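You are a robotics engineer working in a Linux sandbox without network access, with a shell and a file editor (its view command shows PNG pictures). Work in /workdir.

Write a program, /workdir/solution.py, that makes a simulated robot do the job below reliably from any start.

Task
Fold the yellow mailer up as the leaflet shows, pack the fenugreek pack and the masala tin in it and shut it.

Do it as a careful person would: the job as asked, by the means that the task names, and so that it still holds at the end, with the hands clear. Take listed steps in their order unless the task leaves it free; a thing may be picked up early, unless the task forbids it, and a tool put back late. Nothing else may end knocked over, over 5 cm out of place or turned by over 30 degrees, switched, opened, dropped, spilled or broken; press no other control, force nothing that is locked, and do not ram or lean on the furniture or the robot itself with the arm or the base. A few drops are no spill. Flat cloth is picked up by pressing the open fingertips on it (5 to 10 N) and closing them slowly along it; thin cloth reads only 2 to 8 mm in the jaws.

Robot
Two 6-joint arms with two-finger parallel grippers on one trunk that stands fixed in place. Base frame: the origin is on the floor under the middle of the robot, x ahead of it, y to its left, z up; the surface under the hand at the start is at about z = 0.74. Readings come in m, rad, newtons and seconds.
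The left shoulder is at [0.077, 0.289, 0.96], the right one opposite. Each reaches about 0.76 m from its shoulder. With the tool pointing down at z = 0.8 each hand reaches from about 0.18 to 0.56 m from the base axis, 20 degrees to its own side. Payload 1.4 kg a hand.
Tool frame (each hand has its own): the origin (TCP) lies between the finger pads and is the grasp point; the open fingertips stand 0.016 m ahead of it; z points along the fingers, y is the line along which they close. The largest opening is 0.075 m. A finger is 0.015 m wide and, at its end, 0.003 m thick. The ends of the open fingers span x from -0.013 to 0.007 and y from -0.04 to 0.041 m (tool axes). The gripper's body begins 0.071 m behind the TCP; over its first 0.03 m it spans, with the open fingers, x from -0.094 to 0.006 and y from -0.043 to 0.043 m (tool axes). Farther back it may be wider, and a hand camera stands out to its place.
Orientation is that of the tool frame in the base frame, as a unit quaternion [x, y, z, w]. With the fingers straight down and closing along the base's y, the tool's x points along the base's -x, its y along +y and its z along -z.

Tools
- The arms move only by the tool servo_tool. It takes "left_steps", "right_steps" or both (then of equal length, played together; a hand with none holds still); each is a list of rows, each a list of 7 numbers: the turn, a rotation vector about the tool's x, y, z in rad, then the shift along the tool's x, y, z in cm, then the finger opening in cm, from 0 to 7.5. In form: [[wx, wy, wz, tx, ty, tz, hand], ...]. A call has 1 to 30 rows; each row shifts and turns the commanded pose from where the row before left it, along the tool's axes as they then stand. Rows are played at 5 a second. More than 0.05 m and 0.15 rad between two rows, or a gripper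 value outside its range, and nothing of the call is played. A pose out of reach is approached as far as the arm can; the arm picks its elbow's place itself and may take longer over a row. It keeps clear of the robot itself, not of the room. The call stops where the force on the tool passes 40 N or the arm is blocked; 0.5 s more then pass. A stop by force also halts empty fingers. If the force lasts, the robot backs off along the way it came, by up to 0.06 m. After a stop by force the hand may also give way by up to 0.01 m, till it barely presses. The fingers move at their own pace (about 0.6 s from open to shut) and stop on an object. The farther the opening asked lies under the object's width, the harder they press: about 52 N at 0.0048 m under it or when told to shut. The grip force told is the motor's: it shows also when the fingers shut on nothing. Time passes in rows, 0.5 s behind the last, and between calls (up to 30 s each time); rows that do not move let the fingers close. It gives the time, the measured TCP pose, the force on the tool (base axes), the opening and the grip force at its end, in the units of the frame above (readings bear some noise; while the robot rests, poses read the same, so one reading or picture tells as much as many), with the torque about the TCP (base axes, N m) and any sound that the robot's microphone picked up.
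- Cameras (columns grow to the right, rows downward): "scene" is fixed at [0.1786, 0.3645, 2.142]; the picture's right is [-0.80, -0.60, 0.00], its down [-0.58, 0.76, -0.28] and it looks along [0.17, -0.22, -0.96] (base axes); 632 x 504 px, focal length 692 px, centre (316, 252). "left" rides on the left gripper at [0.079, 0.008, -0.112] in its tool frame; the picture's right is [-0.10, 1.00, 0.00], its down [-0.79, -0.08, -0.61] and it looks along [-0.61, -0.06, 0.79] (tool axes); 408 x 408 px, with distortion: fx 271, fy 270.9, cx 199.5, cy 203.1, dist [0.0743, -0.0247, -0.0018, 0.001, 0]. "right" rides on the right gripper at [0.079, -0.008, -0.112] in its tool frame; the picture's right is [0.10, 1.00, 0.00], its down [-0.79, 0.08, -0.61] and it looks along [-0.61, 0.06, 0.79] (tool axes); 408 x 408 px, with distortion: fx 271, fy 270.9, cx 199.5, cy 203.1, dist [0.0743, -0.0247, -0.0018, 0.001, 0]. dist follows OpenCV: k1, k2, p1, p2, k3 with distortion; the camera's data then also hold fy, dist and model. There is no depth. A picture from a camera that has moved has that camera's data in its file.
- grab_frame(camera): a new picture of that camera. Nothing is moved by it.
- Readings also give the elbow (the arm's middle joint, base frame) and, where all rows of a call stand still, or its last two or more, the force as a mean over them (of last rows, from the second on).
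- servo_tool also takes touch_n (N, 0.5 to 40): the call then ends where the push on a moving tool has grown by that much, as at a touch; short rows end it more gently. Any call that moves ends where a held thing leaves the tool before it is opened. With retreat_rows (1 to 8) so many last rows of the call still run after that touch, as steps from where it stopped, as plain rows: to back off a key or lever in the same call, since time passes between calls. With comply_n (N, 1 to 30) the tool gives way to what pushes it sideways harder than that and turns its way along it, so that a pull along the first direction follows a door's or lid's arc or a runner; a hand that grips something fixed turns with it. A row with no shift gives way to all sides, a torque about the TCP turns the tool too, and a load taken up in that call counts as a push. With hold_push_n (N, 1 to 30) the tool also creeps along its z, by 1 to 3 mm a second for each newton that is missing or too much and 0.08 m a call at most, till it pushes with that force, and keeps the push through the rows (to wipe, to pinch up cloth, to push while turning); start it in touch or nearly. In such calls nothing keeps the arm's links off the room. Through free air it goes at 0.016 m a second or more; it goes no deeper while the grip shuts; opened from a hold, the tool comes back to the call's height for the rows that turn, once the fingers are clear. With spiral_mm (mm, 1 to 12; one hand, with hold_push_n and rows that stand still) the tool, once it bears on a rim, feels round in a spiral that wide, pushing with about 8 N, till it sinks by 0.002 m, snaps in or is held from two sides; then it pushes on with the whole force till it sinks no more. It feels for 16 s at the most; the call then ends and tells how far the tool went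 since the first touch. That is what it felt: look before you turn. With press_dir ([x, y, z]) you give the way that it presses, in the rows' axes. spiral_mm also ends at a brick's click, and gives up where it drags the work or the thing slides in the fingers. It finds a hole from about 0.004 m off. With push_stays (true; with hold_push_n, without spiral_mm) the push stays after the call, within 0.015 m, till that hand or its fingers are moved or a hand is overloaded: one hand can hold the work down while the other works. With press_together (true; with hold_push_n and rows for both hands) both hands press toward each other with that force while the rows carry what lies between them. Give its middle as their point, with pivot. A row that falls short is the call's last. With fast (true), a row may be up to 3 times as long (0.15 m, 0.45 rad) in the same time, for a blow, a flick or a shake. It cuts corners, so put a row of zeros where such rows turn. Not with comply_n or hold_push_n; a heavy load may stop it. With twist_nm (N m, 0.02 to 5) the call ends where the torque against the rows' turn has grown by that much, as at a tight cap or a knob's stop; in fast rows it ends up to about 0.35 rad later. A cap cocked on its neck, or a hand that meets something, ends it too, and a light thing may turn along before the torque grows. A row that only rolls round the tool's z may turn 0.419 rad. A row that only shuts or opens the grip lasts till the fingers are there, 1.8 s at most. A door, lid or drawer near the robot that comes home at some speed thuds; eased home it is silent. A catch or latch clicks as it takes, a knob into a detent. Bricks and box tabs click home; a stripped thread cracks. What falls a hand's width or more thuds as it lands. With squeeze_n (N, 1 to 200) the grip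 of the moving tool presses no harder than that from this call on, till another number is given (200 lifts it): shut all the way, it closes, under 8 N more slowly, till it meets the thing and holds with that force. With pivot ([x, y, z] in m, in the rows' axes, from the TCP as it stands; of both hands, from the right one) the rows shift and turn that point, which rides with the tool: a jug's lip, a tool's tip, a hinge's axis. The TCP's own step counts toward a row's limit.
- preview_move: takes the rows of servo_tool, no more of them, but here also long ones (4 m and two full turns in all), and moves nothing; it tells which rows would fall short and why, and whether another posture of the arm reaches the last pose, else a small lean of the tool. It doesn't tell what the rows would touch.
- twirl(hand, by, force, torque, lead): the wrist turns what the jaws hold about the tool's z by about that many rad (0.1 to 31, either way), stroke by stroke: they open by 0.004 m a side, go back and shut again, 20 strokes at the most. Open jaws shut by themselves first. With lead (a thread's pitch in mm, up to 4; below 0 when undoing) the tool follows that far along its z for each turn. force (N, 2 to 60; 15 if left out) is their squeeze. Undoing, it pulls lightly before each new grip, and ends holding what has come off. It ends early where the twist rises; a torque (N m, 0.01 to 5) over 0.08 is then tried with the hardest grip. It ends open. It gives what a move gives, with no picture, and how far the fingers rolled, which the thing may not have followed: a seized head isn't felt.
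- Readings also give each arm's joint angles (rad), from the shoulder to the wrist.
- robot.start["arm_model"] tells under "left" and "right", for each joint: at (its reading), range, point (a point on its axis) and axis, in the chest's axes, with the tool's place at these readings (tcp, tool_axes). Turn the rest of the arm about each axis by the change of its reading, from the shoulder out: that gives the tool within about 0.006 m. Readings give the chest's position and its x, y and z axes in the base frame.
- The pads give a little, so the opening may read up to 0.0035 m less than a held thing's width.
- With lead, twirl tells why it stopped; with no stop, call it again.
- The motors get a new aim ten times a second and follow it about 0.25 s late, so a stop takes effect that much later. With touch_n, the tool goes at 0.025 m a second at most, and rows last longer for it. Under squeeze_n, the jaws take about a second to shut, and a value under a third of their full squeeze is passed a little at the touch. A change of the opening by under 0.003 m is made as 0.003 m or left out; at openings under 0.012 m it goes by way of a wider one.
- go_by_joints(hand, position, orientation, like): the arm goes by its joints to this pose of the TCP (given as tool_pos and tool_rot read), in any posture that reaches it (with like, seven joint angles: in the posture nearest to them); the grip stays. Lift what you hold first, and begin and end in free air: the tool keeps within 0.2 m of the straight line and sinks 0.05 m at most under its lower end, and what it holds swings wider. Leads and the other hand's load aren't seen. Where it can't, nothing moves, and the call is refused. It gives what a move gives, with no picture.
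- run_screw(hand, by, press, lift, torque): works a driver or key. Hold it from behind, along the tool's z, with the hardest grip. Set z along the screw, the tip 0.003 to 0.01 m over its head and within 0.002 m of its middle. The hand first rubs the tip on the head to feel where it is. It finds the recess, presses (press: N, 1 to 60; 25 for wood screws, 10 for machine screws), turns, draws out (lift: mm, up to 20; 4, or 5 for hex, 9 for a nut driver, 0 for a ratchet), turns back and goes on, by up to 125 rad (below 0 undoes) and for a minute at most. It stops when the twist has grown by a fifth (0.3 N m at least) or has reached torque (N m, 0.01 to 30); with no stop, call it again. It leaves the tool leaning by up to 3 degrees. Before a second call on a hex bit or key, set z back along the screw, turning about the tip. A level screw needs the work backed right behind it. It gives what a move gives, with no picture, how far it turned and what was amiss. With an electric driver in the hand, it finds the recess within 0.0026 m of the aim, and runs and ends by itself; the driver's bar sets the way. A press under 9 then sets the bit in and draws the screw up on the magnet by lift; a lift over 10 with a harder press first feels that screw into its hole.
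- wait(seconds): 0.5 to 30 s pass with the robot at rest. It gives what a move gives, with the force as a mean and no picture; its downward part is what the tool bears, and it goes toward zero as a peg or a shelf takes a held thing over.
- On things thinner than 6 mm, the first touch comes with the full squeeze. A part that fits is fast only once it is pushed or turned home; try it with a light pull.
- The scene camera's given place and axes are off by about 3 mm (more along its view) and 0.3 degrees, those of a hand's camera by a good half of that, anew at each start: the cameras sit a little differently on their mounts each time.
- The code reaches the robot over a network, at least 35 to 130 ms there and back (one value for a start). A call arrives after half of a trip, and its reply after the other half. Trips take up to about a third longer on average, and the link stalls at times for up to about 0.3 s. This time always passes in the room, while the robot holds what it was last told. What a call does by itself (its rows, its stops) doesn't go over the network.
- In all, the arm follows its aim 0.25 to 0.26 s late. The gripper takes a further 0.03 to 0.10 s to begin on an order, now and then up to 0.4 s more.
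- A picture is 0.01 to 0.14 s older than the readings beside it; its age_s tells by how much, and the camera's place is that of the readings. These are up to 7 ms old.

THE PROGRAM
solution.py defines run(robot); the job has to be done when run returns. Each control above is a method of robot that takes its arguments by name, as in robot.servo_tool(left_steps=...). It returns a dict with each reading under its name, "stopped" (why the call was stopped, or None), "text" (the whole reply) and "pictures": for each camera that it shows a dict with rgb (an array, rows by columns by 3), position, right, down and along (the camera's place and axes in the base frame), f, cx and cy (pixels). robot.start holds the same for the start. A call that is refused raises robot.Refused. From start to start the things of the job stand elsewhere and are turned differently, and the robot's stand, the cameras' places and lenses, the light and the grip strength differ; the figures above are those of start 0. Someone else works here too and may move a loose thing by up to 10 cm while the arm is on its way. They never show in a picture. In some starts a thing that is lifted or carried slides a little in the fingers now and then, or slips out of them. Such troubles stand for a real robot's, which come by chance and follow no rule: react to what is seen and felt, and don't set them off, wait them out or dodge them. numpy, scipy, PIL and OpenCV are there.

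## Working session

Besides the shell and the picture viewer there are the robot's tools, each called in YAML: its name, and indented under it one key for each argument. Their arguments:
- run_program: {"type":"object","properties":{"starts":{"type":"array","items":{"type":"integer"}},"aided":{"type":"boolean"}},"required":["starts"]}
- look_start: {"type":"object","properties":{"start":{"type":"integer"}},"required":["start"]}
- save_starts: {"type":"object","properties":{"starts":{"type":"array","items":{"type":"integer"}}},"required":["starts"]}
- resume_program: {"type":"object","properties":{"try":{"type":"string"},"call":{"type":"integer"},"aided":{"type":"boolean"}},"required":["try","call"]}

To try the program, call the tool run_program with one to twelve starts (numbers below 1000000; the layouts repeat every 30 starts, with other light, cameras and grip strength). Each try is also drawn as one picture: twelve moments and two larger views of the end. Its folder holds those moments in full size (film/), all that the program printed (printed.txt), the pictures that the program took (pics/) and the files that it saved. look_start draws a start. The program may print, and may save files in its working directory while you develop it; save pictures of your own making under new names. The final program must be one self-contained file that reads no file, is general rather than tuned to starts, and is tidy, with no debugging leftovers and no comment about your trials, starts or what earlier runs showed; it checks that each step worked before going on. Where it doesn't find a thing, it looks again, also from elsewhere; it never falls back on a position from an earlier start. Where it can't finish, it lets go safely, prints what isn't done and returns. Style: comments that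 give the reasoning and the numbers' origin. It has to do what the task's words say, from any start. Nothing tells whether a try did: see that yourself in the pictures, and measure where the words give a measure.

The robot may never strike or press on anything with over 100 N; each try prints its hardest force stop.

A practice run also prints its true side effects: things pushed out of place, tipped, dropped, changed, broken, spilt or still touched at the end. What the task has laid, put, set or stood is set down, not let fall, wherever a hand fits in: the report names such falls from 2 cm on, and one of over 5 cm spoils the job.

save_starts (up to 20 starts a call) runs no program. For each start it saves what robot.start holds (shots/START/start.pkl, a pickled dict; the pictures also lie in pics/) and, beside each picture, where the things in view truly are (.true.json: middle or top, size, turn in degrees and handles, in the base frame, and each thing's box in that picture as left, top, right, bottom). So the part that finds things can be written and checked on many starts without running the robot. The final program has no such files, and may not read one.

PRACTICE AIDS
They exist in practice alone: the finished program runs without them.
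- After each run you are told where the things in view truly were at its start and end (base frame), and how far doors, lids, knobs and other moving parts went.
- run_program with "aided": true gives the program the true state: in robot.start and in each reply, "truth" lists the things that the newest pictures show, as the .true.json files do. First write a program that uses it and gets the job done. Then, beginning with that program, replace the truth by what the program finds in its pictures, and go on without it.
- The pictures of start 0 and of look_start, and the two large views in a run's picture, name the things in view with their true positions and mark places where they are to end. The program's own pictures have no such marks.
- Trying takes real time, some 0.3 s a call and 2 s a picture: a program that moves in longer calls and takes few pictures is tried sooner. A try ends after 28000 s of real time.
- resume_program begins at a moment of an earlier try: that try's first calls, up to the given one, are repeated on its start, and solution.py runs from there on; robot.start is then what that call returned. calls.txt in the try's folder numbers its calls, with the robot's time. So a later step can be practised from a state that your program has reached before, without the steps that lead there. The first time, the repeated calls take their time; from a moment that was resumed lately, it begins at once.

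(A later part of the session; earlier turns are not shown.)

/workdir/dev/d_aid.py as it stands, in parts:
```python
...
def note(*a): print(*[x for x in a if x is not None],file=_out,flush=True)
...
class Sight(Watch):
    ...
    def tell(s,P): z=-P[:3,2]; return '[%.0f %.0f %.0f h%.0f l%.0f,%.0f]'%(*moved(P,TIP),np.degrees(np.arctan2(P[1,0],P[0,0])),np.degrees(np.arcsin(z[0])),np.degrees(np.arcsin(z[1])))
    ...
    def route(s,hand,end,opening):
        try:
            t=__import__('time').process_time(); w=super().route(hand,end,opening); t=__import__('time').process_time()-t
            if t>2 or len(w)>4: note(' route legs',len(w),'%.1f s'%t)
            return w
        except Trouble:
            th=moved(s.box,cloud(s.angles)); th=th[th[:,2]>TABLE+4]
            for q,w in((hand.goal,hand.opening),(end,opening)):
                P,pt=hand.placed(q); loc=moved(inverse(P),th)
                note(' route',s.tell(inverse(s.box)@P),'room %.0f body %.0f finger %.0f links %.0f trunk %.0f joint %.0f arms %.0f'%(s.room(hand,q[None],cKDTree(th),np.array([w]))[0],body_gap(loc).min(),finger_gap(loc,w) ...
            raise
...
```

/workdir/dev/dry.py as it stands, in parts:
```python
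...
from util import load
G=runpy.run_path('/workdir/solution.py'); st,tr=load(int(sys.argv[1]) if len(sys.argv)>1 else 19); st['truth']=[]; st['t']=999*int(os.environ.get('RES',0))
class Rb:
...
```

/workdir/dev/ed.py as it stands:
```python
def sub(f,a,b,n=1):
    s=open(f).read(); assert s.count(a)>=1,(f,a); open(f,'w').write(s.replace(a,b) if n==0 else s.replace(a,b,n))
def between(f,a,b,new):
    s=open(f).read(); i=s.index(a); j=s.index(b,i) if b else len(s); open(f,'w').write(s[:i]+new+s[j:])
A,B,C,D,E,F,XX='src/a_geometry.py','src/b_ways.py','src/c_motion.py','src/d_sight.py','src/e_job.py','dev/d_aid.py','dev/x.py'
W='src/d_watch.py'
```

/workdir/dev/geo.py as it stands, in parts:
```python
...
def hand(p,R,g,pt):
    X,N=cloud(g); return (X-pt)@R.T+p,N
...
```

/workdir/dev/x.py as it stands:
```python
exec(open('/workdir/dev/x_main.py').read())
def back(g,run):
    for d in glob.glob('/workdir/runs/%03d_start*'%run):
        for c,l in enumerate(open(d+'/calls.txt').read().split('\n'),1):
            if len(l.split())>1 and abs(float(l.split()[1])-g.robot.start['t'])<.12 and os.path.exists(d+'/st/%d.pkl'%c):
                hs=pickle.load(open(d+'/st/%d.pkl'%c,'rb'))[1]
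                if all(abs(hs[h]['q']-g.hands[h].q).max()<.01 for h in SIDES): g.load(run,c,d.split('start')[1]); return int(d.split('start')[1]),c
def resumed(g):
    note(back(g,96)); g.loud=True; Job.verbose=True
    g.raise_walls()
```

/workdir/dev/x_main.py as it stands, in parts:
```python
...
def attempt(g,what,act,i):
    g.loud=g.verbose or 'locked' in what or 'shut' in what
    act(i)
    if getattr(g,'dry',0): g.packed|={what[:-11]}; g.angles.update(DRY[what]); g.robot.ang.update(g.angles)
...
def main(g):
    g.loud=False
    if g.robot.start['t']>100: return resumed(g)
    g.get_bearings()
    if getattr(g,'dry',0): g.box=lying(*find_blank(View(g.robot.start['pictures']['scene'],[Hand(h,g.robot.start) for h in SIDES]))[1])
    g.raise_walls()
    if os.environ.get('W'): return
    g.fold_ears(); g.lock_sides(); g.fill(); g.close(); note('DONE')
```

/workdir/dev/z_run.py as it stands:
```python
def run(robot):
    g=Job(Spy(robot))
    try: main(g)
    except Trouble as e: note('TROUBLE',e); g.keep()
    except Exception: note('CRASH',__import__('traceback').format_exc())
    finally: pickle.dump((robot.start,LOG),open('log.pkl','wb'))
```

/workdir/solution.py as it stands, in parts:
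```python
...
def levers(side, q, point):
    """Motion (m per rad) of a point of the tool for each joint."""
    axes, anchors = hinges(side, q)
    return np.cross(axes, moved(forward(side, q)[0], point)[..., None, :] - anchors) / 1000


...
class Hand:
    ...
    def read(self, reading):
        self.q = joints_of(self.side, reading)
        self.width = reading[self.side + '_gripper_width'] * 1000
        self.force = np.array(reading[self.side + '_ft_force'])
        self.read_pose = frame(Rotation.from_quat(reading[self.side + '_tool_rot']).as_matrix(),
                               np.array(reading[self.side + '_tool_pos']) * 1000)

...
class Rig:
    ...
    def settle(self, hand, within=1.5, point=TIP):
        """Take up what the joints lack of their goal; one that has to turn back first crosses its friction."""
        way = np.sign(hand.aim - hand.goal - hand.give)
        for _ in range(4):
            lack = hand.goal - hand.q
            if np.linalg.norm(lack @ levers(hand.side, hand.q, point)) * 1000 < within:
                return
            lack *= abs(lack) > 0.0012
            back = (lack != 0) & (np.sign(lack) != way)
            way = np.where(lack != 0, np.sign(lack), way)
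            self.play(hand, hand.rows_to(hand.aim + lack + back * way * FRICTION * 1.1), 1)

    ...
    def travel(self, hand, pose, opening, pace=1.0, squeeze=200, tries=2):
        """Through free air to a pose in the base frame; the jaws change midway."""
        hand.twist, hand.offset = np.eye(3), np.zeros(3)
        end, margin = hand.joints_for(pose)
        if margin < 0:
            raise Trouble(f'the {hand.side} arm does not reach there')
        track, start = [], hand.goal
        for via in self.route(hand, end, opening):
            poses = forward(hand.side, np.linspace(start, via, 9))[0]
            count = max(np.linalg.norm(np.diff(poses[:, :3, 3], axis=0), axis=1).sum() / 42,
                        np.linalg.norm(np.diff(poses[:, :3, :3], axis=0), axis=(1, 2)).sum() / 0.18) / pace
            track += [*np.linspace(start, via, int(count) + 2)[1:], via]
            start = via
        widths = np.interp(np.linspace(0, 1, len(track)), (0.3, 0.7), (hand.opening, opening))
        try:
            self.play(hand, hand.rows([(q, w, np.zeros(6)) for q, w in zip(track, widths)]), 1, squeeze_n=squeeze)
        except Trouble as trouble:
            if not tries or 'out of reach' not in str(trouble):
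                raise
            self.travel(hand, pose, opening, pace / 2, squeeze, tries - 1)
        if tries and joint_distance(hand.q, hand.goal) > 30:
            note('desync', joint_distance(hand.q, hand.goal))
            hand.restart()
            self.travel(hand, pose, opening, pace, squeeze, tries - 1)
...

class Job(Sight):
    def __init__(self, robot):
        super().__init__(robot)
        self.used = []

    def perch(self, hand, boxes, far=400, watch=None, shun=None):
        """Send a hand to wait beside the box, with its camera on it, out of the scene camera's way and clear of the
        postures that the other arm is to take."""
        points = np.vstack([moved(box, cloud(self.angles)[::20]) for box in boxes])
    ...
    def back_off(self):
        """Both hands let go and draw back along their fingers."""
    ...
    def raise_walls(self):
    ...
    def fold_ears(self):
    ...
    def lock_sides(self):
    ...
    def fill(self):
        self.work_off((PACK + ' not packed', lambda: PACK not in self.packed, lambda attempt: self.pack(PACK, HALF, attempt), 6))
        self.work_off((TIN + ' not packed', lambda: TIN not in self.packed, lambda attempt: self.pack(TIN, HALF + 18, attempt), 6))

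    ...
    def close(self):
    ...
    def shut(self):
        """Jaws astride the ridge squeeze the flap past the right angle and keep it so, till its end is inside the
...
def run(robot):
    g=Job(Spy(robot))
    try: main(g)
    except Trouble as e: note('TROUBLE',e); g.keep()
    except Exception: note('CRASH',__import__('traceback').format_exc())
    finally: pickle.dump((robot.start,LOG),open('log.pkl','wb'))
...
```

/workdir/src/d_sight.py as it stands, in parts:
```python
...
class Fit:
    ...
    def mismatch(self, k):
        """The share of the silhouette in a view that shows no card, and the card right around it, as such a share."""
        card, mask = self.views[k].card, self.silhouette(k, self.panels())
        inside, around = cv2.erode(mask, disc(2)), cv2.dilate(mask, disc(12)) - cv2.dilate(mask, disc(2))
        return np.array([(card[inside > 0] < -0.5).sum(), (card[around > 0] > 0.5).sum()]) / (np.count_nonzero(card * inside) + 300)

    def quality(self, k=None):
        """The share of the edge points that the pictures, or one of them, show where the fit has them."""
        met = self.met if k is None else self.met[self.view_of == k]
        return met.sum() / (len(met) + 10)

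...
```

```bash
cd /workdir; grep -h settle runs/096_start4[2-7]/out.txt | cut -d' ' -f3 | shuf -n 32 --random-source=solution.py
```

```text
[[-6,1,3],[1,3,3],[0,1,1]]
[[-4,-3,3],[1,1,3],[-2,1,5],[0,2,4],[-1,1,2]]
[[-4,2,1],[-3,2,4],[0,-1,0]]
[[1,2,0],[2,2,3],[0,0,1]]
[[-1,0,3],[-5,-1,10],[2,0,0],[1,0,-4],[1,0,-3]]
[[-4,3,3],[-1,-2,1],[6,0,-2],[-3,-1,7],[-2,1,8]]
[[1,-2,1],[-2,0,6],[-1,1,3],[-1,1,2],[1,0,-1]]
[[-4,4,5],[-3,3,5],[1,-2,2],[2,-1,-1],[0,0,0]]
[[-3,-2,-6],[-1,1,-1],[1,-1,0]]
[[-4,0,3],[-3,-1,1],[2,-1,-3],[0,-1,-1]]
[[-2,2,1],[-3,0,1],[2,-1,-1],[-1,-1,1],[0,1,2]]
[[-4,0,2],[-1,-1,1],[4,0,-4],[2,-1,-1],[2,0,-2]]
[[-1,0,7],[1,-2,6],[-1,1,8],[2,-1,1],[-1,1,-1]]
[[-1,1,-2],[1,1,2],[0,1,2],[0,0,1]]
[[-5,-1,1],[-2,1,2],[1,3,2],[-1,1,1],[2,1,-1]]
[[3,2,1],[2,3,2],[2,1,1],[1,0,1]]
[[-5,7,3],[1,-2,1],[1,-2,2],[0,-1,-1],[-1,0,-1]]
[[-2,2,0],[-2,3,3],[0,-2,0],[0,-2,0],[0,0,1]]
[[2,9,8],[2,8,6],[0,2,3],[2,-1,2],[-2,-1,1]]
[[-1,3,3],[-2,3,4],[0,-1,-1],[0,0,1]]
[[-2,-2,-1],[1,2,1],[-1,0,2],[1,1,1],[-1,0,2]]
[[-5,1,0],[-3,2,1],[-1,1,3],[1,0,1],[1,0,1]]
[[1,4,3],[-1,4,3],[1,2,1],[-1,0,0]]
[[-2,4,3],[-1,-1,3],[0,1,0]]
[[-5,0,5],[-2,2,5],[-1,-1,3],[3,0,-2],[3,-2,-4]]
[[3,5,1],[0,-2,1],[0,-1,1]]
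[[-4,4,2],[-1,4,3],[-2,2,2],[0,1,1]]
[[-1,2,0],[1,-4,-1],[0,-2,0],[0,-1,1]]
[[-2,8,8],[0,3,5],[0,-1,-2],[0,0,-1]]
[[-3,2,-1],[0,3,0],[0,1,1],[3,-3,-3],[3,-3,-3]]
[[-3,5,0],[1,-4,-2],[1,-3,-1],[0,1,1],[-1,1,1]]
[[-3,7,7],[-1,1,2],[-2,1,2],[1,-2,-1],[-1,1,-1]]
```

```bash
cd /workdir; cat > /tmp/e4.py <<'E'
exec(open('dev/ed.py').read())
sub(C,"""        for _ in range(4):
            lack = hand.goal - hand.q
            if np.linalg.norm(lack @ levers(hand.side, hand.q, point)) * 1000 < within:""","""        for more in np.arange(7) * 0.4:
            lack = hand.goal - hand.q
            if np.linalg.norm(lack @ levers(hand.side, hand.q, point)) * 1000 < within + more:""")
sub(XX,"g.raise_walls()","g.close()")
E
python3 /tmp/e4.py; cat src/a_*.py src/b_*.py src/c_*.py src/d_*.py dev/d_aid.py src/e_*.py dev/z_run.py dev/x.py > solution.py; sed -n 238,290p runs/096_start53/out.txt | grep -v more | cut -c1-110
```

```text
-- right wing not folded 0
plan 1.08 right room 11 [-86 -62 79 h178 l-30,-3] [139 81 122 h-118 l44,-10]
456 look r [-0.1  4.9  1. ] q49 of 93
458 r 80 53 115 F 8 -1 1 w0 B(-10 2 5) RLW=97 L=1
462 r 112 -1 164 F 0 1 -2 w0 B(-8 -3 2) RLW=55
468 == t=945 [ 360.2   18.6 -122. ] q79   f m
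-- right wing not folded 1
plan 1.36 right room 11 [-86 -63 79 h178 l-30,-3] [132 31 123 h71 l45,5]
477 r 54 36 116 F 3 -3 -0 w0 BW=87 RLW=132 L=-8
479 r 54 39 118 F 3 -4 -1 w0 L=-9
481 r 122 11 160 F 1 -1 -2 w0 BW=89 RLW=76
487 == t=990 [ 356.7   22.8 -120.6] q80 L=-2  f m
-- right wing not folded 2
plan 0.87 right room 11 [-86 -64 79 h178 l-30,-3] [119 23 126 h36 l44,-10]
493 look r [ 0.3  4.2 -0.6] q56 of 235
495 r 54 48 119 F 4 -1 -0 w0 B(-2 -5 0) RLW=151 L=-5
497 r 55 54 121 F 2 -1 0 w0 B(-2 -5 0) RLW=156
499 r 120 6 162 F -2 1 1 w0 B(-2 -5 0) RLW=90
505 == t=1039 [ 348.9   29.7 -120. ] q81 L=-1  f m
-- left wing not folded 0
drag [ 348.9   29.7 -120. ] [360. 160. -95.]
508 look l [-1.1  1.9 -0.9] q50 of 54
517 == t=1069 [358.1 157.1 -95.7] q80   f m
plan 1.35 left room 12 [74 -63 76 h3 l45,-2] [-138 85 121 h42 l-44,-10]
526 l -55 46 118 F -0 -4 0 w0 FW=87 L=-4 LLW=151
530 l -121 8 166 F 1 -0 -1 w0 LLW=87
531 r 73 -72 83 F -3 0 -1 w44 B(26 -3 1) RWT=95 L=-1
536 == t=1110 [349.3 131.6 -94.6] q78   f m
-- flap not bent 0
drag [349.3 131.6 -94.6] [380. 160. -95.]
540 look l [-0.5  0.5  2. ] q57 of 68
542 l 44 -62 41 F 1 0 5 w3 FW=89
548 == t=1140 [378.6 157.9 -94.2] q82   f m
plan 0.75 right room 15 [-59 -63 76 h177 l-45,-2] [44 69 223 h-2 l45,2]
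557 r 43 30 181 F 3 -1 3 w2 B(-1 -4 1) TF=95
559 r 45 48 209 F 1 -1 -0 w2 B(-1 -4 1) L=-4 TF=56
560 r 72 23 234 F -2 3 -0 w26 B(-1 -4 1) L=-1
566 == t=1187 [370.6 160.3 -93.6] q79   f m
-- lid not shut 0
drag [370.6 160.3 -93.6] [400. 160. -55.]
569 look l [-1.4  0.4  1.3] q53 of 111
```

resume_program:
  try: "096_start53"
  call: 450
  aided: true

```text
start 53: the program ran to its end; ended at 1191 s after 144 calls; force stops 0; side effects: none; picture: runs/101_start53/film.png
truly, at the start (base frame, m): yellow mailer middle [0.41, 0.195, 0.741], turned -106.0 degrees; fenugreek pack middle [0.345, -0.25, 0.758], turned 116.0 degrees; yellow mailer inside top [0.414, 0.194, 0.743], turned -106.0 degrees; masala tin middle [0.43, -0.208, 0.758], turned 116.0 degrees; yellow mailer front wall middle [0.321, 0.22, 0.741], turned to 0.0 degrees (shut 90.0, open 0.0); yellow mailer right inner wall middle [0.355, -0.002, 0.741], turned to 0.0 degrees (shut 90.0, open 0.0); yellow mailer right wall top middle [0.364, 0.031, 0.741], turned to 0.0 degrees (shut 90.0, open 0.0); yellow mailer right front ear middle [0.287, 0.097, 0.741], turned to -0.0 degrees (shut 90.0, open 0.0); yellow mailer left front ear middle [0.357, 0.342, 0.741], turned to -0.0 degrees (shut 90.0, open 0.0); yellow mailer right outer wall middle [0.373, 0.065, 0.741], turned to 0.0 degrees (shut 90.0, open 0.0); bamboo board middle [0.387, -0.229, 0.744], turned 116.0 degrees; yellow mailer left outer wall middle [0.447, 0.325, 0.741], turned to 0.0 degrees (shut 90.0, open 0.0); yellow mailer back wall middle [0.5, 0.17, 0.741], turned to -0.0 degrees (shut 90.0, open 0.0); yellow mailer left wall top middle [0.456, 0.358, 0.741], turned to 0.0 degrees (shut 90.0, open 0.0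); yellow mailer right back ear middle [0.464, 0.047, 0.741], turned to 0.0 degrees (shut 90.0, open 0.0); yellow mailer left back ear middle [0.533, 0.293, 0.741], turned to 0.0 degrees (shut 90.0, open 0.0)
truly, at the end (base frame, m): yellow mailer middle [0.396, 0.33, 0.741], turned -134.0 degrees; yellow mailer front wall middle [0.351, 0.373, 0.773], turned to 89.2 degrees (shut 90.0, open 0.0); yellow mailer lid middle [0.396, 0.33, 0.802], turned to 91.0 degrees (shut 90.0, open 0.0); yellow mailer tuck flap middle [0.354, 0.371, 0.772], turned to 88.6 degrees (shut 90.0, open 0.0); yellow mailer left wall top middle [0.466, 0.402, 0.805], turned to 86.7 degrees (shut 90.0, open 0.0); yellow mailer right wall top middle [0.326, 0.258, 0.804], turned to 94.5 degrees (shut 90.0, open 0.0); yellow mailer left lid wing middle [0.46, 0.396, 0.779], turned to 89.1 degrees (shut 90.0, open 0.0); yellow mailer right lid wing middle [0.332, 0.263, 0.779], turned to 89.0 degrees (shut 90.0, open 0.0); yellow mailer left inner wall middle [0.463, 0.399, 0.774], turned to 92.6 degrees (shut 90.0, open 0.0); yellow mailer right inner wall middle [0.329, 0.261, 0.773], turned to 84.8 degrees (shut 90.0, open 0.0); yellow mailer left outer wall middle [0.468, 0.404, 0.773], turned to 89.6 degrees (shut 90.0, open 0.0); yellow mailer right outer wall middle [0.324, 0.256, 0.773], turned to 89.6 degrees (shut 90.0, open 0.0); yellow mailer back wall middle [0.439, 0.287, 0.773], turned to 91.2 degrees (shut 90.0, open 0.0); bamboo board middle [0.387, -0.229, 0.744], turned 116.0 degrees; mailer leaflet middle [0.859, 0.161, 0.873], turned -102.0 degrees
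truly, parts that move: yellow mailer front wall turns from 90 (shut) to 0 (open) degrees: 0 at the start, 0 to 139.4 on the way, 89.2 at the end; yellow mailer right inner wall turns from 90 (shut) to 0 (open) degrees: 0 at the start, 0 to 108.9 on the way, 84.8 at the end; yellow mailer right wall top turns from 90 (shut) to 0 (open) degrees: 0 at the start, 0 to 97.5 on the way, 94.5 at the end; yellow mailer right front ear turns from 90 (shut) to 0 (open) degrees: -0 at the start, -6.7 to 138.6 on the way, 89.5 at the end; yellow mailer left front ear turns from 90 (shut) to 0 (open) degrees: -0 at the start, -6.7 to 137.3 on the way, 89.5 at the end; yellow mailer right outer wall turns from 90 (shut) to 0 (open) degrees: 0 at the start, -5.2 to 90.4 on the way, 89.6 at the end; yellow mailer left outer wall turns from 90 (shut) to 0 (open) degrees: 0 at the start, -0.1 to 90.4 on the way, 89.6 at the end; yellow mailer back wall turns from 90 (shut) to 0 (open) degrees: -0 at the start, -0 to 145.6 on the way, 91.2 at the end
```

```bash
cd /workdir; grep -v settle runs/101_start53/out.txt | cut -c1-110 | head -70
```

```text
(53, 450)
-- right wing not folded 0
plan 1.12 right room 12 [-86 -62 79 h178 l-30,-3] [137 88 125 h-118 l44,-10]
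453 l -67 -63 43 F -0 0 2 w44 FW=91 RIW=87 RWT=92 RFE=90 LFE=90 ROW=90 LOW=90 BW=90 LWT=87 RBE=90 LBE=90 LIW=9
454 l -71 -69 36 F -0 1 10 w3 B(-0 -5 1) tilt1
456 look r [0.1 1.7 0.7] q53 of 91
457 r 171 80 150 F -1 -3 -1 w0 tilt1 FW=89
460 r 137 72 127 F -0 3 0 w0 tilt1
461 r 135 52 128 F 0 3 0 w0 B(-0 -4 1) tilt1 RLW=9
462 r 129 40 124 F 3 2 -1 w0 B(-0 -4 1) tilt1 RLW=22
463 r 121 33 119 F 5 0 -0 w0 B(-0 -4 1) tilt1 RLW=35
464 r 111 24 119 F 5 1 1 w0 B(-0 -4 1) tilt1 RLW=57
465 r 92 23 123 F 5 2 -1 w0 B(-1 -4 1) tilt1 RLW=89
466 r 80 30 124 F 6 1 -2 w0 tilt1 RLW=107
467 r 58 39 133 F 4 -0 0 w0 RLW=137 L=-5
468 r 46 53 133 F 5 -2 1 w0 RLW=157
469 r 47 54 133 F 1 -2 2 w0 
470 r 52 53 130 F 1 -1 2 w0 RLW=155
471 r 56 53 126 F -1 -2 3 w0 RLW=153
472 r 111 -2 167 F 0 1 -2 w0 RLW=89
473 l -92 -69 85 F 1 -1 -1 w44 B(-3 -7 3)
478 == t=950 [ 359.1   14.7 -121.3] q80 L=-1  f m
-- left wing not folded 0
drag [ 359.1   14.7 -121.3] [380.  80. -95.]
481 look r [0.5 2.9 2.3] q49 of 117
482 r 64 -63 40 F 0 1 2 w44 
483 r 63 -63 39 F -1 1 5 w2 
484 r 19 -44 39 F 4 -0 -0 w3 B(-66 -16 25)
485 r 57 -72 85 F 1 0 -1 w44 
489 == t=978 [376.7  80.1 -96.1] q82   f m
plan 1.27 left room 12 [74 -64 76 h3 l45,-2] [-135 92 124 h-62 l-44,-10]
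492 r 49 -64 43 F 3 -1 2 w44 
493 r 53 -65 39 F 1 1 12 w3 tilt1
496 l -166 83 153 F -0 2 1 w0 tilt1
498 l -136 74 121 F -1 5 0 w0 tilt1
499 l -136 54 123 F -2 4 -1 w0 tilt2 LLW=7
500 l -135 41 122 F -3 5 0 w0 tilt3 BW=91 LLW=15
501 l -128 32 122 F -4 4 -0 w0 tilt4 LLW=28
502 l -112 27 127 F -5 4 1 w0 tilt4 FW=91 L=5 LLW=49
503 l -90 24 129 F -4 4 -1 w0 tilt3 L=2 LLW=98
504 l -82 33 129 F -4 4 0 w0 tilt2 L=0 LLW=108
505 l -64 46 134 F -4 -4 -1 w0 B(4 5 -4) FW=88 L=-4 LLW=130
506 l -43 58 135 F -2 -4 -0 w0 B(4 5 -4) BW=88 L=-6 LLW=160
507 l -49 60 135 F 1 -2 1 w0 B(4 5 -4)
508 l -53 55 129 F -0 -1 2 w0 B(4 5 -4) LLW=151
509 l -54 54 128 F 0 -1 1 w0 B(4 5 -4)
510 l -121 10 168 F 1 -1 -1 w0 B(4 4 -4) LLW=87
511 r 72 -69 85 F -3 2 0 w44 B(19 2 -2) RIW=85 RWT=95 L=-1
516 == t=1023 [375.3  60.2 -98.2] q80   f m
-- flap not bent 0
drag [375.3  60.2 -98.2] [ 420.  200. -125.]
520 look l [-2.5 -2.1  2. ] q46 of 100
521 l 44 -61 40 F 0 -0 1 w43 
522 l 44 -61 39 F 1 -1 4 w3 B(-2 4 0)
523 l -135 -54 40 F 1 2 -1 w3 B(-147 22 -26) tilt1 FW=90
524 l 44 -63 90 F 0 -0 -1 w44 
529 == t=1056 [ 420.   200.6 -124.2] q79   f m
plan 0.88 right room 4 [-51 -64 80 h-1 l-15,-3] [65 68 214 h-4 l60,1]
532 l -41 -63 42 F 0 -1 2 w44 
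533 l -45 -65 37 F -1 2 12 w3 tilt2
536 look r [0. 0. 0.] NOFIT
537 r 69 69 208 F 5 0 -0 w43 tilt2
538 r 69 68 208 F 5 0 0 w2 tilt1 L=-3
539 r 67 36 182 F 6 1 4 w2 FW=88 L=6 TF=88
541 r 67 53 199 F 1 0 -0 w2 B(-4 2 2) L=0 TF=51
542 r 99 30 216 F -4 0 -1 w26 B(-4 2 2)
543 l -59 -70 88 F 0 1 -0 w44 B(-4 2 2)
548 == t=1106 [ 422.6  201.3 -122.3] q71   f m
-- lid not shut 0
drag [ 422.6  201.3 -122.3] [ 400.  320. -135.]
```

```bash
cd /workdir; grep -n "note(\|self.tell\|self.attempt\|def attempt" src/*.py | cut -c1-150; python3 -m pyflakes --version; python3 --version; sed -n 225,409p src/d_sight.py
```

```text
src/c_motion.py:291:            note('desync', joint_distance(hand.q, hand.goal))
src/e_job.py:110:        note('plan %.2f %s room %.0f' % (best[0], best[1], work.room[best[2]]), hold and self.tell(hold.poses[best[3], 0]), self.tell
src/e_job.py:157:        note('drag', place_of(self.box), goal)
src/e_job.py:233:                note(trouble)
src/e_job.py:235:            note(' engaged', tilt, '%.1f' % hand.width)
src/e_job.py:239:                note(' levered', most, '%.1f' % hand.width)
src/e_job.py:367:        note('nudge', ways.details[i].spot, self.tell(ways.poses[i, 1]))
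src/e_job.py:475:        note(' holds %.1f' % hand.width)
src/e_job.py:506:            note('--', what, tried[what])
src/e_job.py:509:                self.attempt(what, act, tried[what] - 1)
src/e_job.py:512:                note('TROUBLE', trouble)
src/e_job.py:516:    def attempt(self, what, act, count):
Python 3.13.15


EDGE_POINT, EDGE_NORMAL, EDGE_PANEL, EDGE_JOINED = edge_table()
RIDES_ON = np.array([[to in lineage(name) for to in NAMES] for name in NAMES])
CREASE_POINT, _, CREASE_AXIS = map(np.array, zip(*[crease(name) for name in NAMES]))


PANEL_CORNERS = np.array([flat(OUTLINE[name][np.minimum(range(8), len(OUTLINE[name]) - 1)]) for name in NAMES])


def first_hit(panels, eye, rays):
    """For each ray, the panel that it meets first (-1: none) and how far away."""
    far = np.full((len(NAMES) + 1, len(rays)), 1e6, np.float32)
    for i, name in enumerate(NAMES):
        start, way = moved(inverse(panels[i]), eye), rays @ panels[i, :3, :3]
        run = (HALF * np.sign(start[2]) - start[2]) / (way[:, 2] + 1e-9)
        far[i + 1] = np.where((run > 0) & (outside(name, start + way * run[:, None]) < 0), run, 2e6)
    return far.argmin(0) - 1, far.min(0)


class Fit:
    """The box's place, its creases' angles and the errors of the cameras' poses, fitted to the card's edges.
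    x holds them in this order, the errors as a turn (degrees) about each view's pivot and a shift (mm)."""

    def __init__(self, views, place, angles):
        self.views = views
        self.prior = np.r_[place, [angles.get(name, 0) for name in NAMES], np.zeros(6 * len(views))]
        self.x = self.prior.copy()

    def error(self, k):
        return slice(3 + len(NAMES) + 6 * k, 9 + len(NAMES) + 6 * k)

    def angles(self):
        return dict(zip(NAMES, self.x[3:].tolist()))

    def panels(self):
        return lying(*self.x[:3]) @ folded(self.angles())

    def camera(self, k):
        view, error = self.views[k], self.x[self.error(k)]
        return shift(view.pivot + error[3:]) @ frame(from_rotvec(np.radians(error[:3]))) @ shift(-view.pivot) @ view.pose

    def edges(self, k, panels):
        """The edges that a view should show: their panels, their points on the face turned to the camera, the way
        out across them, and whether more card lies beyond."""
        view, camera = self.views[k], self.camera(k)
        eye, normals = camera[:3, 3], panels[:, :3, 2]
        face = np.sign(((eye - panels[:, :3, 3]) * normals).sum(1))
        spots = EDGE_POINT + np.outer(face[EDGE_PANEL], HALF * Z)
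        rays = unit(carried(panels, EDGE_PANEL, spots) - eye)
        local = rays @ camera[:3, :3]
        some = np.flatnonzero((local[:, 2] > 0.55) & (abs((rays * normals[EDGE_PANEL]).sum(1)) > 0.05)
                              & (sample(view.seen, project(view.picture, local)[None])[0] > 0.9))
        rays, own, joined = rays[some], EDGE_PANEL[some], EDGE_JOINED[some]
        outward = (panels[own, :3, :3] @ EDGE_NORMAL[some, :, None])[..., 0]
        across = unit(np.cross(np.cross(normals[own], outward), rays))
        across *= np.sign((across * outward).sum(1, keepdims=True))
        steps = np.array([-0.6, 1.2, 3])[:, None, None] / view.picture['f']
        inner, near, beyond = first_hit(panels, eye, (rays + across * steps).reshape(-1, 3))[0].reshape(3, -1)
        # Between panels that lie nearly parallel there is no step in the shading.
        alike = (beyond >= 0) & (abs((normals[own] * normals[beyond]).sum(1)) > cos(22))
        good = (inner == own) & ((near == beyond) | (near < 0)) & ~alike & ~((joined == beyond) & (joined > own))
        return own[good], spots[some][good], across[good], beyond[good] >= 0

    def measure(self, k, panels, edges, reach):
        """Where the picture has these edges (pixels outward), how clear they are there (0 to 1), and how many pixels
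        a millimetre in each direction makes."""
        view, back, (own, spots, across, inside) = self.views[k], inverse(self.camera(k)), edges
        points = carried(panels, own, spots)
        pixels, *nudged = project(view.picture, moved(back, points + np.vstack([np.zeros(3), np.eye(3)])[:, None]))
        rates = np.stack([one - pixels for one in nudged], 1)
        normal = unit((rates * across[..., None]).sum(1))
        steps = np.arange(-reach - 1.5, reach + 1.6, 0.5)
        yellow, shade, seen = np.moveaxis(sample(view.layers, pixels[:, None] + normal[:, None] * steps[:, None]), -1, 0)
        step = np.where(inside[:, None], abs(shade[:, :-4] - shade[:, 4:]) / 0.12 * (np.maximum(yellow[:, :-4], yellow[:, 4:]) > 0.3),
                        (yellow[:, :-4] - yellow[:, 4:]) / 0.2 * (yellow[:, 4:] < 0.45))
        step *= (seen[:, :-4] > 0.9) & (seen[:, 4:] > 0.9)
        before, here, after, steps = step[:, :-2], step[:, 1:-1], step[:, 2:], steps[3:-3]
        peaks = np.where((here >= before) & (here >= after), np.minimum(here, 1.5 + 0.1 * here), 0)
        rows, best = np.arange(len(own)), (peaks * np.exp(-0.5 * (steps / reach) ** 2)).argmax(1)
        a, b, c = before[rows, best], here[rows, best], after[rows, best]
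        found = steps[best] + 0.5 * np.clip(0.5 * (a - c) / np.minimum(a - 2 * b + c, -1e-6), -1, 1)
        return found, np.clip(peaks[rows, best] * 1.6 - 0.6, 0, 1), (rates * normal[:, None]).sum(-1), points

    def slopes(self, k, panels, own, rate, points):
        """How many pixels outward each edge point moves for each entry of x."""
        slopes, moment = np.zeros((len(own), len(self.x))), np.cross(points, rate)
        hinges, axes = carried(panels, np.arange(len(NAMES)), CREASE_POINT), (panels[:, :3, :3] @ CREASE_AXIS[..., None])[..., 0]
        slopes[:, :2] = rate[:, :2]
        slopes[:, 2] = np.radians(np.cross(points - lying(*self.x[:3])[:3, 3], rate)[:, 2])
        slopes[:, 3:3 + len(NAMES)] = np.radians(moment @ axes.T - rate @ np.cross(axes, hinges).T) * RIDES_ON[own]
        slopes[:, self.error(k)] = -np.c_[np.radians(np.cross(points - self.views[k].pivot, rate)), rate]
        return slopes

    def silhouette(self, k, panels):
        view = self.views[k]
        mask = np.zeros(view.card.shape, np.uint8)
        for corners in project(view.picture, moved(inverse(self.camera(k)) @ panels, PANEL_CORNERS)):
            cv2.fillConvexPoly(mask, np.round(corners.clip(-2000, 2000) * 16).astype(np.int32), 1, shift=4)
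        return mask

    def slide(self, far, turns):
        """Move the box to where its silhouette covers the most card in the first view; the nearer place wins a tie."""
        view, shape, best = self.views[0], folded(self.angles()), (-np.inf, None)
        middle, *nudged = view.pixels(lying(*self.x[:3])[:3, 3] + np.array([0 * X, X, Y]) + 30 * Z)
        rates = np.array(nudged) - middle
        pad = int(far * np.linalg.norm(rates, axis=1).max())
        card = np.pad(view.card, pad)
        ways = (np.stack(np.meshgrid(*[np.arange(-pad, pad + 1)] * 2), -1)) @ np.linalg.inv(rates)
        for by in turns:
            mask = self.silhouette(0, lying(*self.x[:3] + by * Z) @ shape)
            x, y, w, h = cv2.boundingRect(mask)
            if w and h:
                scores = cv2.matchTemplate(card[y:y + h + 2 * pad, x:x + w + 2 * pad], np.float32(mask[y:y + h, x:x + w]), cv2.TM_CCORR)
                scores -= 2 * np.linalg.norm(ways, axis=-1) + 4 * abs(by)
                best = max(best, (scores.max(), (*ways.reshape(-1, 2)[scores.argmax()], by)))
        if best[1]:
            self.x[:3] = self.prior[:3] = self.x[:3] + best[1]

    def support(self, k, panels):
        """Edge points that a view shows where they should be, less those that it does not."""
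        edges = self.edges(k, panels)
        if not len(edges[0]):
            return 0
        found, clear = self.measure(k, panels, edges, 3)[:2]
        return (2 * clear * np.exp(-0.5 * (found / 2) ** 2) - 0.8).sum()

    def scan(self, options, closely):
        """Take the best of some changes to the creases: by the card that the silhouettes cover, 20 pixels counting as
        much as an edge point, and if closely, among the likely ones by their edges too."""
        states = [self.angles()] + [{**self.angles(), **option} for option in options]
        shapes = [lying(*self.x[:3]) @ folded(state) for state in states]
        scores = np.array([sum(cv2.sumElems(view.card * self.silhouette(k, panels))[0] for k, view in enumerate(self.views))
                           for panels in shapes]) / 20
        scores[0] += 1
        likely = [i for i in np.argsort(-scores)[:16] if scores[i] > scores.max() - 40]
        if closely:
            scores[likely] += [sum(self.support(k, shapes[i]) for k in range(len(self.views))) for i in likely]
        creases = slice(3, 3 + len(NAMES))
        self.x[creases] = self.prior[creases] = list(states[max(likely, key=lambda i: scores[i])].values())

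    def mismatch(self, k):
        """The share of the silhouette in a view that shows no card, and the card right around it, as such a share."""
        card, mask = self.views[k].card, self.silhouette(k, self.panels())
        inside, around = cv2.erode(mask, disc(2)), cv2.dilate(mask, disc(12)) - cv2.dilate(mask, disc(2))
        return np.array([(card[inside > 0] < -0.5).sum(), (card[around > 0] > 0.5).sum()]) / (np.count_nonzero(card * inside) + 300)

    def quality(self, k=None):
        """The share of the edge points that the pictures, or one of them, show where the fit has them."""
        met = self.met if k is None else self.met[self.view_of == k]
        return met.sum() / (len(met) + 10)

    def found_error(self, k):
        """The error of a view's pose, and its covariance."""
        return self.x[self.error(k)], np.linalg.inv(self.sureness)[self.error(k), self.error(k)]

    def trust(self, spreads):
        """How far (mm, degrees) the place and the angles may lie from their priors."""
        self.weight = np.linalg.inv(block_diag(np.diag(np.square(spreads) + 1e-6), *(view.doubt for view in self.views)))
        return self

    def refine(self, reaches):
        """Draw the model's edges onto the pictures', searching less far each time."""
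        for turn_, reach in enumerate(reaches):
            panels = self.panels()
            if turn_ % 2 == 0:
                shown = [self.edges(k, panels) for k in range(len(self.views))]
            rows = []
            for k, edges in enumerate(shown):
                if len(edges[0]):
                    found, clear, rate, points = self.measure(k, panels, edges, reach)
                    # The card's outline is known to about half a millimetre, a picture's edge to a third of a pixel.
                    noise = np.hypot(max(0.35, reach / 6), np.linalg.norm(rate, axis=1) * 0.5) * np.where(edges[3], 1.5, 1)
                    rows.append((self.slopes(k, panels, edges[0], rate, points), found, clear, noise, np.full(len(found), k), edges[0]))
            if not rows:
                raise Trouble('the box is out of sight')
            slopes, found, clear, noise, self.view_of, self.panel_of = map(np.concatenate, zip(*rows))
            change = np.zeros(len(self.x))
            for slack in (4, 2, 1.5, 1.5):
                # Neighbouring points share their errors, so that some six of them count as one.
                trust = clear / (1 + ((found - slopes @ change) / noise / slack) ** 2) / noise ** 2 / 6
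                self.sureness = slopes.T @ (slopes * trust[:, None]) + self.weight
                change = np.linalg.solve(self.sureness, slopes.T @ (trust * found) + self.weight @ (self.prior - self.x))
            self.x = self.x + change
            self.miss = found - slopes @ change
python3.13: No module named pyflakes
```

```bash
cd /workdir; tail -5 src/d_sight.py; grep -n "mismatch\|panel_of\|\.miss\b" src/*.py dev/d_aid.py dev/lab.py | cut -c1-100; cat > src/z_run.py <<'E'


def run(robot):
    job = Job(robot)
    stages = [('finding the mailer', job.get_bearings), ('raising the front and back walls', job.raise_walls),
              ('folding the ears in', job.fold_ears), ('locking the side walls', job.lock_sides),
              ('packing the pack and the tin', job.fill), ('shutting the lid', job.close)]
    # Each stage starts from what the pictures show, so one that has given up can be begun again.
    for _ in range(3):
        try:
            while stages:
                stages[0][1]()
                del stages[0]
            print('The mailer is folded, packed and shut.')
            return
        except Trouble as trouble:
            print(f'Trouble in {stages[0][0]}: {trouble}')
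            with suppress(Trouble):
                job.back_off()
    print('Not done:', '; '.join(what for what, _ in stages))
E
cat > build.py <<'E'
import re,glob
s=''.join(open(f).read() for f in sorted(glob.glob('/workdir/src/[a-z]_*.py')))
s=re.sub(r"except Trouble as trouble:\n *note\([^\n]*\n","except Trouble:\n",s)
s=re.sub(r"\n *note\([^\n]*","",s)
s=s.replace('class Job(Sight)','class Job(Watch)').replace("self.attempt(what, act, tried[what] - 1)","act(tried[what] - 1)").replace("    def attempt(self, what, act, count):\n        act(count)\n\n","")
s=re.sub(r"\n{4,}","\n\n\n",s); s=re.sub(r"\n+(# -{20})",r"\n\n\n\1",s)
assert 'note(' not in s and 'tell(' not in s
open('/workdir/solution.py','w').write(s); compile(s,'s','exec'); print(len(s.split('\n')),'lines',len(s),'bytes')
E
cat > /tmp/e5.py <<'E'
exec(open('dev/ed.py').read())
between(D,"    def mismatch(","    def quality(","")
sub('dev/z_run.py',"    try: main(g)","    try: main(g)")
sub('dev/x_main.py',"""    g.raise_walls()
    if os.environ.get('W'): return
    g.fold_ears(); g.lock_sides(); g.fill(); g.close(); note('DONE')""","""    stages=[g.raise_walls,g.fold_ears,g.lock_sides,g.fill,g.close][:1 if os.environ.get('W') else 9]
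    for _ in range(2):
        try:
            while stages: stages[0](); del stages[0]
            return note('DONE')
        except Trouble as e:
            note('STAGE TROUBLE',e)
            with suppress(Trouble): g.back_off()""")
E
python3 /tmp/e5.py; python3 build.py; sed -i 's/cat src\/a_/cat src\/a_/' mk.sh; cat > dv.sh <<'E'
cd /workdir; cat src/a_*.py src/b_*.py src/c_*.py src/d_*.py dev/d_aid.py src/e_*.py dev/z_run.py dev/x.py > solution.py
E
```

```text
                change = np.linalg.solve(self.sureness, slopes.T @ (trust * found) + self.weight @ (self.prior - self.x))
            self.x = self.x + change
            self.miss = found - slopes @ change
            self.met = clear * (abs(self.miss) < 1 + 1.5 * noise)
        return self
src/d_sight.py:366:    def mismatch(self, k):
src/d_sight.py:401:            slopes, found, clear, noise, self.view_of, self.panel_of = map(np.con
src/d_sight.py:409:            self.miss = found - slopes @ change
src/d_sight.py:410:            self.met = clear * (abs(self.miss) < 1 + 1.5 * noise)
2212 lines 118910 bytes
```

run_program:
  starts: [66]

```text
start 66: the program ran to its end; ended at 1285 s after 623 calls; force stops 0; side effects: none; picture: runs/102_start66/film.png
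truly, at the start (base frame, m): yellow mailer middle [0.447, 0.14, 0.741], turned -123.0 degrees; fenugreek pack middle [0.542, -0.228, 0.758], turned -63.0 degrees; yellow mailer inside top [0.45, 0.138, 0.743], turned -123.0 degrees; masala tin middle [0.458, -0.271, 0.758], turned -63.0 degrees; yellow mailer left front ear middle [0.439, 0.296, 0.741], turned to -0.0 degrees (shut 90.0, open 0.0); yellow mailer front wall middle [0.369, 0.19, 0.741], turned to 0.0 degrees (shut 90.0, open 0.0); yellow mailer left wall top middle [0.539, 0.282, 0.741], turned to 0.0 degrees (shut 90.0, open 0.0); yellow mailer left inner wall middle [0.558, 0.311, 0.741], turned to 0.0 degrees (shut 90.0, open 0.0); yellow mailer left outer wall middle [0.52, 0.253, 0.741], turned to 0.0 degrees (shut 90.0, open 0.0); bamboo board middle [0.5, -0.249, 0.744], turned -63.0 degrees; yellow t-shirt middle [0.633, -0.541, 0.772], its own corners (two of the hem, then the upper outer ends) [[0.554, -0.545, 0.741], [0.626, -0.537, 0.741], [0.682, -0.639, 0.741], [0.578, -0.464, 0.741]], the middle of its top edge [0.717, -0.564, 0.745], 21% lying open
truly, at the end (base frame, m): yellow mailer middle [0.423, 0.077, 0.741], turned -135.0 degrees; yellow mailer front wall middle [0.379, 0.121, 0.773], turned to 89.2 degrees (shut 90.0, open 0.0); yellow mailer tuck flap middle [0.381, 0.119, 0.772], turned to 88.6 degrees (shut 90.0, open 0.0); yellow mailer right wall top middle [0.352, 0.007, 0.804], turned to 91.6 degrees (shut 90.0, open 0.0); yellow mailer left wall top middle [0.494, 0.148, 0.804], turned to 94.1 degrees (shut 90.0, open 0.0); yellow mailer left lid wing middle [0.489, 0.142, 0.779], turned to 89.0 degrees (shut 90.0, open 0.0); yellow mailer lid middle [0.423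, 0.077, 0.802], turned to 91.0 degrees (shut 90.0, open 0.0); yellow mailer right lid wing middle [0.359, 0.013, 0.779], turned to 93.4 degrees (shut 90.0, open 0.0); yellow mailer left inner wall middle [0.491, 0.145, 0.773], turned to 85.2 degrees (shut 90.0, open 0.0); yellow mailer left outer wall middle [0.496, 0.15, 0.773], turned to 89.6 degrees (shut 90.0, open 0.0); yellow mailer right outer wall middle [0.349, 0.004, 0.773], turned to 89.6 degrees (shut 90.0, open 0.0); yellow mailer right inner wall middle [0.354, 0.009, 0.773], turned to 87.7 degrees (shut 90.0, open 0.0); yellow mailer back wall middle [0.466, 0.034, 0.773], turned to 91.2 degrees (shut 90.0, open 0.0); bamboo board middle [0.5, -0.249, 0.744], turned -63.0 degrees
truly, parts that move: yellow mailer left front ear turns from 90 (shut) to 0 (open) degrees: -0 at the start, -6.4 to 142.6 on the way, 89.5 at the end; yellow mailer front wall turns from 90 (shut) to 0 (open) degrees: 0 at the start, 0 to 139 on the way, 89.2 at the end; yellow mailer left wall top turns from 90 (shut) to 0 (open) degrees: 0 at the start, -0.1 to 98.2 on the way, 94.1 at the end; yellow mailer left inner wall turns from 90 (shut) to 0 (open) degrees: 0 at the start, 0 to 108.9 on the way, 85.2 at the end; yellow mailer left outer wall turns from 90 (shut) to 0 (open) degrees: 0 at the start, -4.1 to 90.4 on the way, 89.6 at the end; yellow mailer right inner wall turns from 90 (shut) to 0 (open) degrees: 0 at the start, 0 to 108.2 on the way, 87.7 at the end; yellow mailer right lid wing turns from 90 (shut) to 0 (open) degrees: 0 at the start, -0.1 to 161.9 on the way, 93.4 at the end; yellow mailer right back ear turns from 90 (shut) to 0 (open) degrees: 0 at the start, -32.7 to 146.2 on the way, 89.5 at the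 end
The mailer is folded, packed and shut.
```

View /workdir/runs/102_start66/film.png

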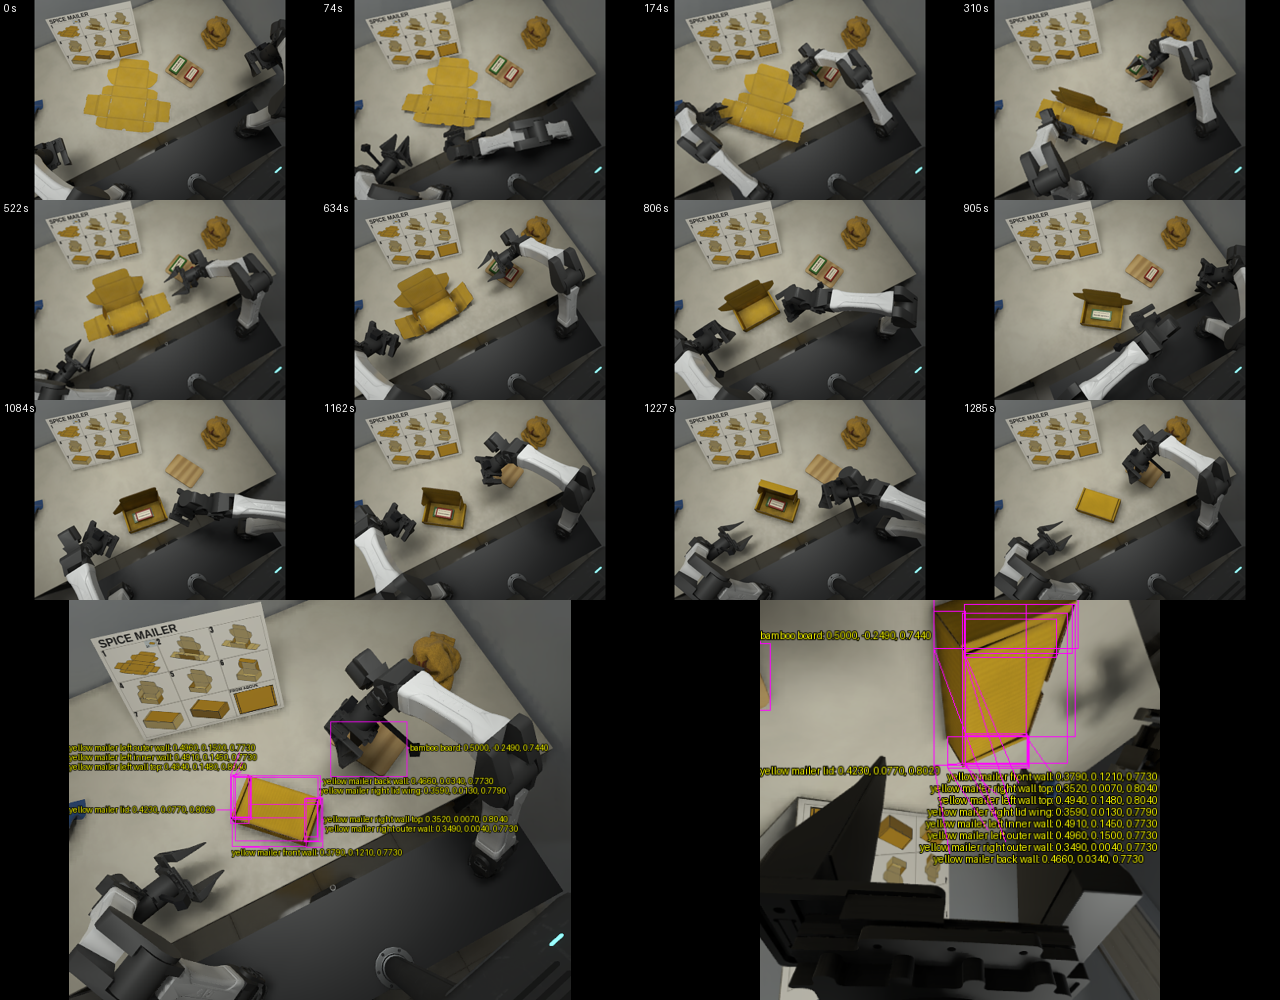

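```bash
cd /workdir; cp solution.py /workdir/safe_102.py; sh dv.sh; cat runs/102_start66/printed.txt | tail -5
```

```text
The mailer is folded, packed and shut.
```

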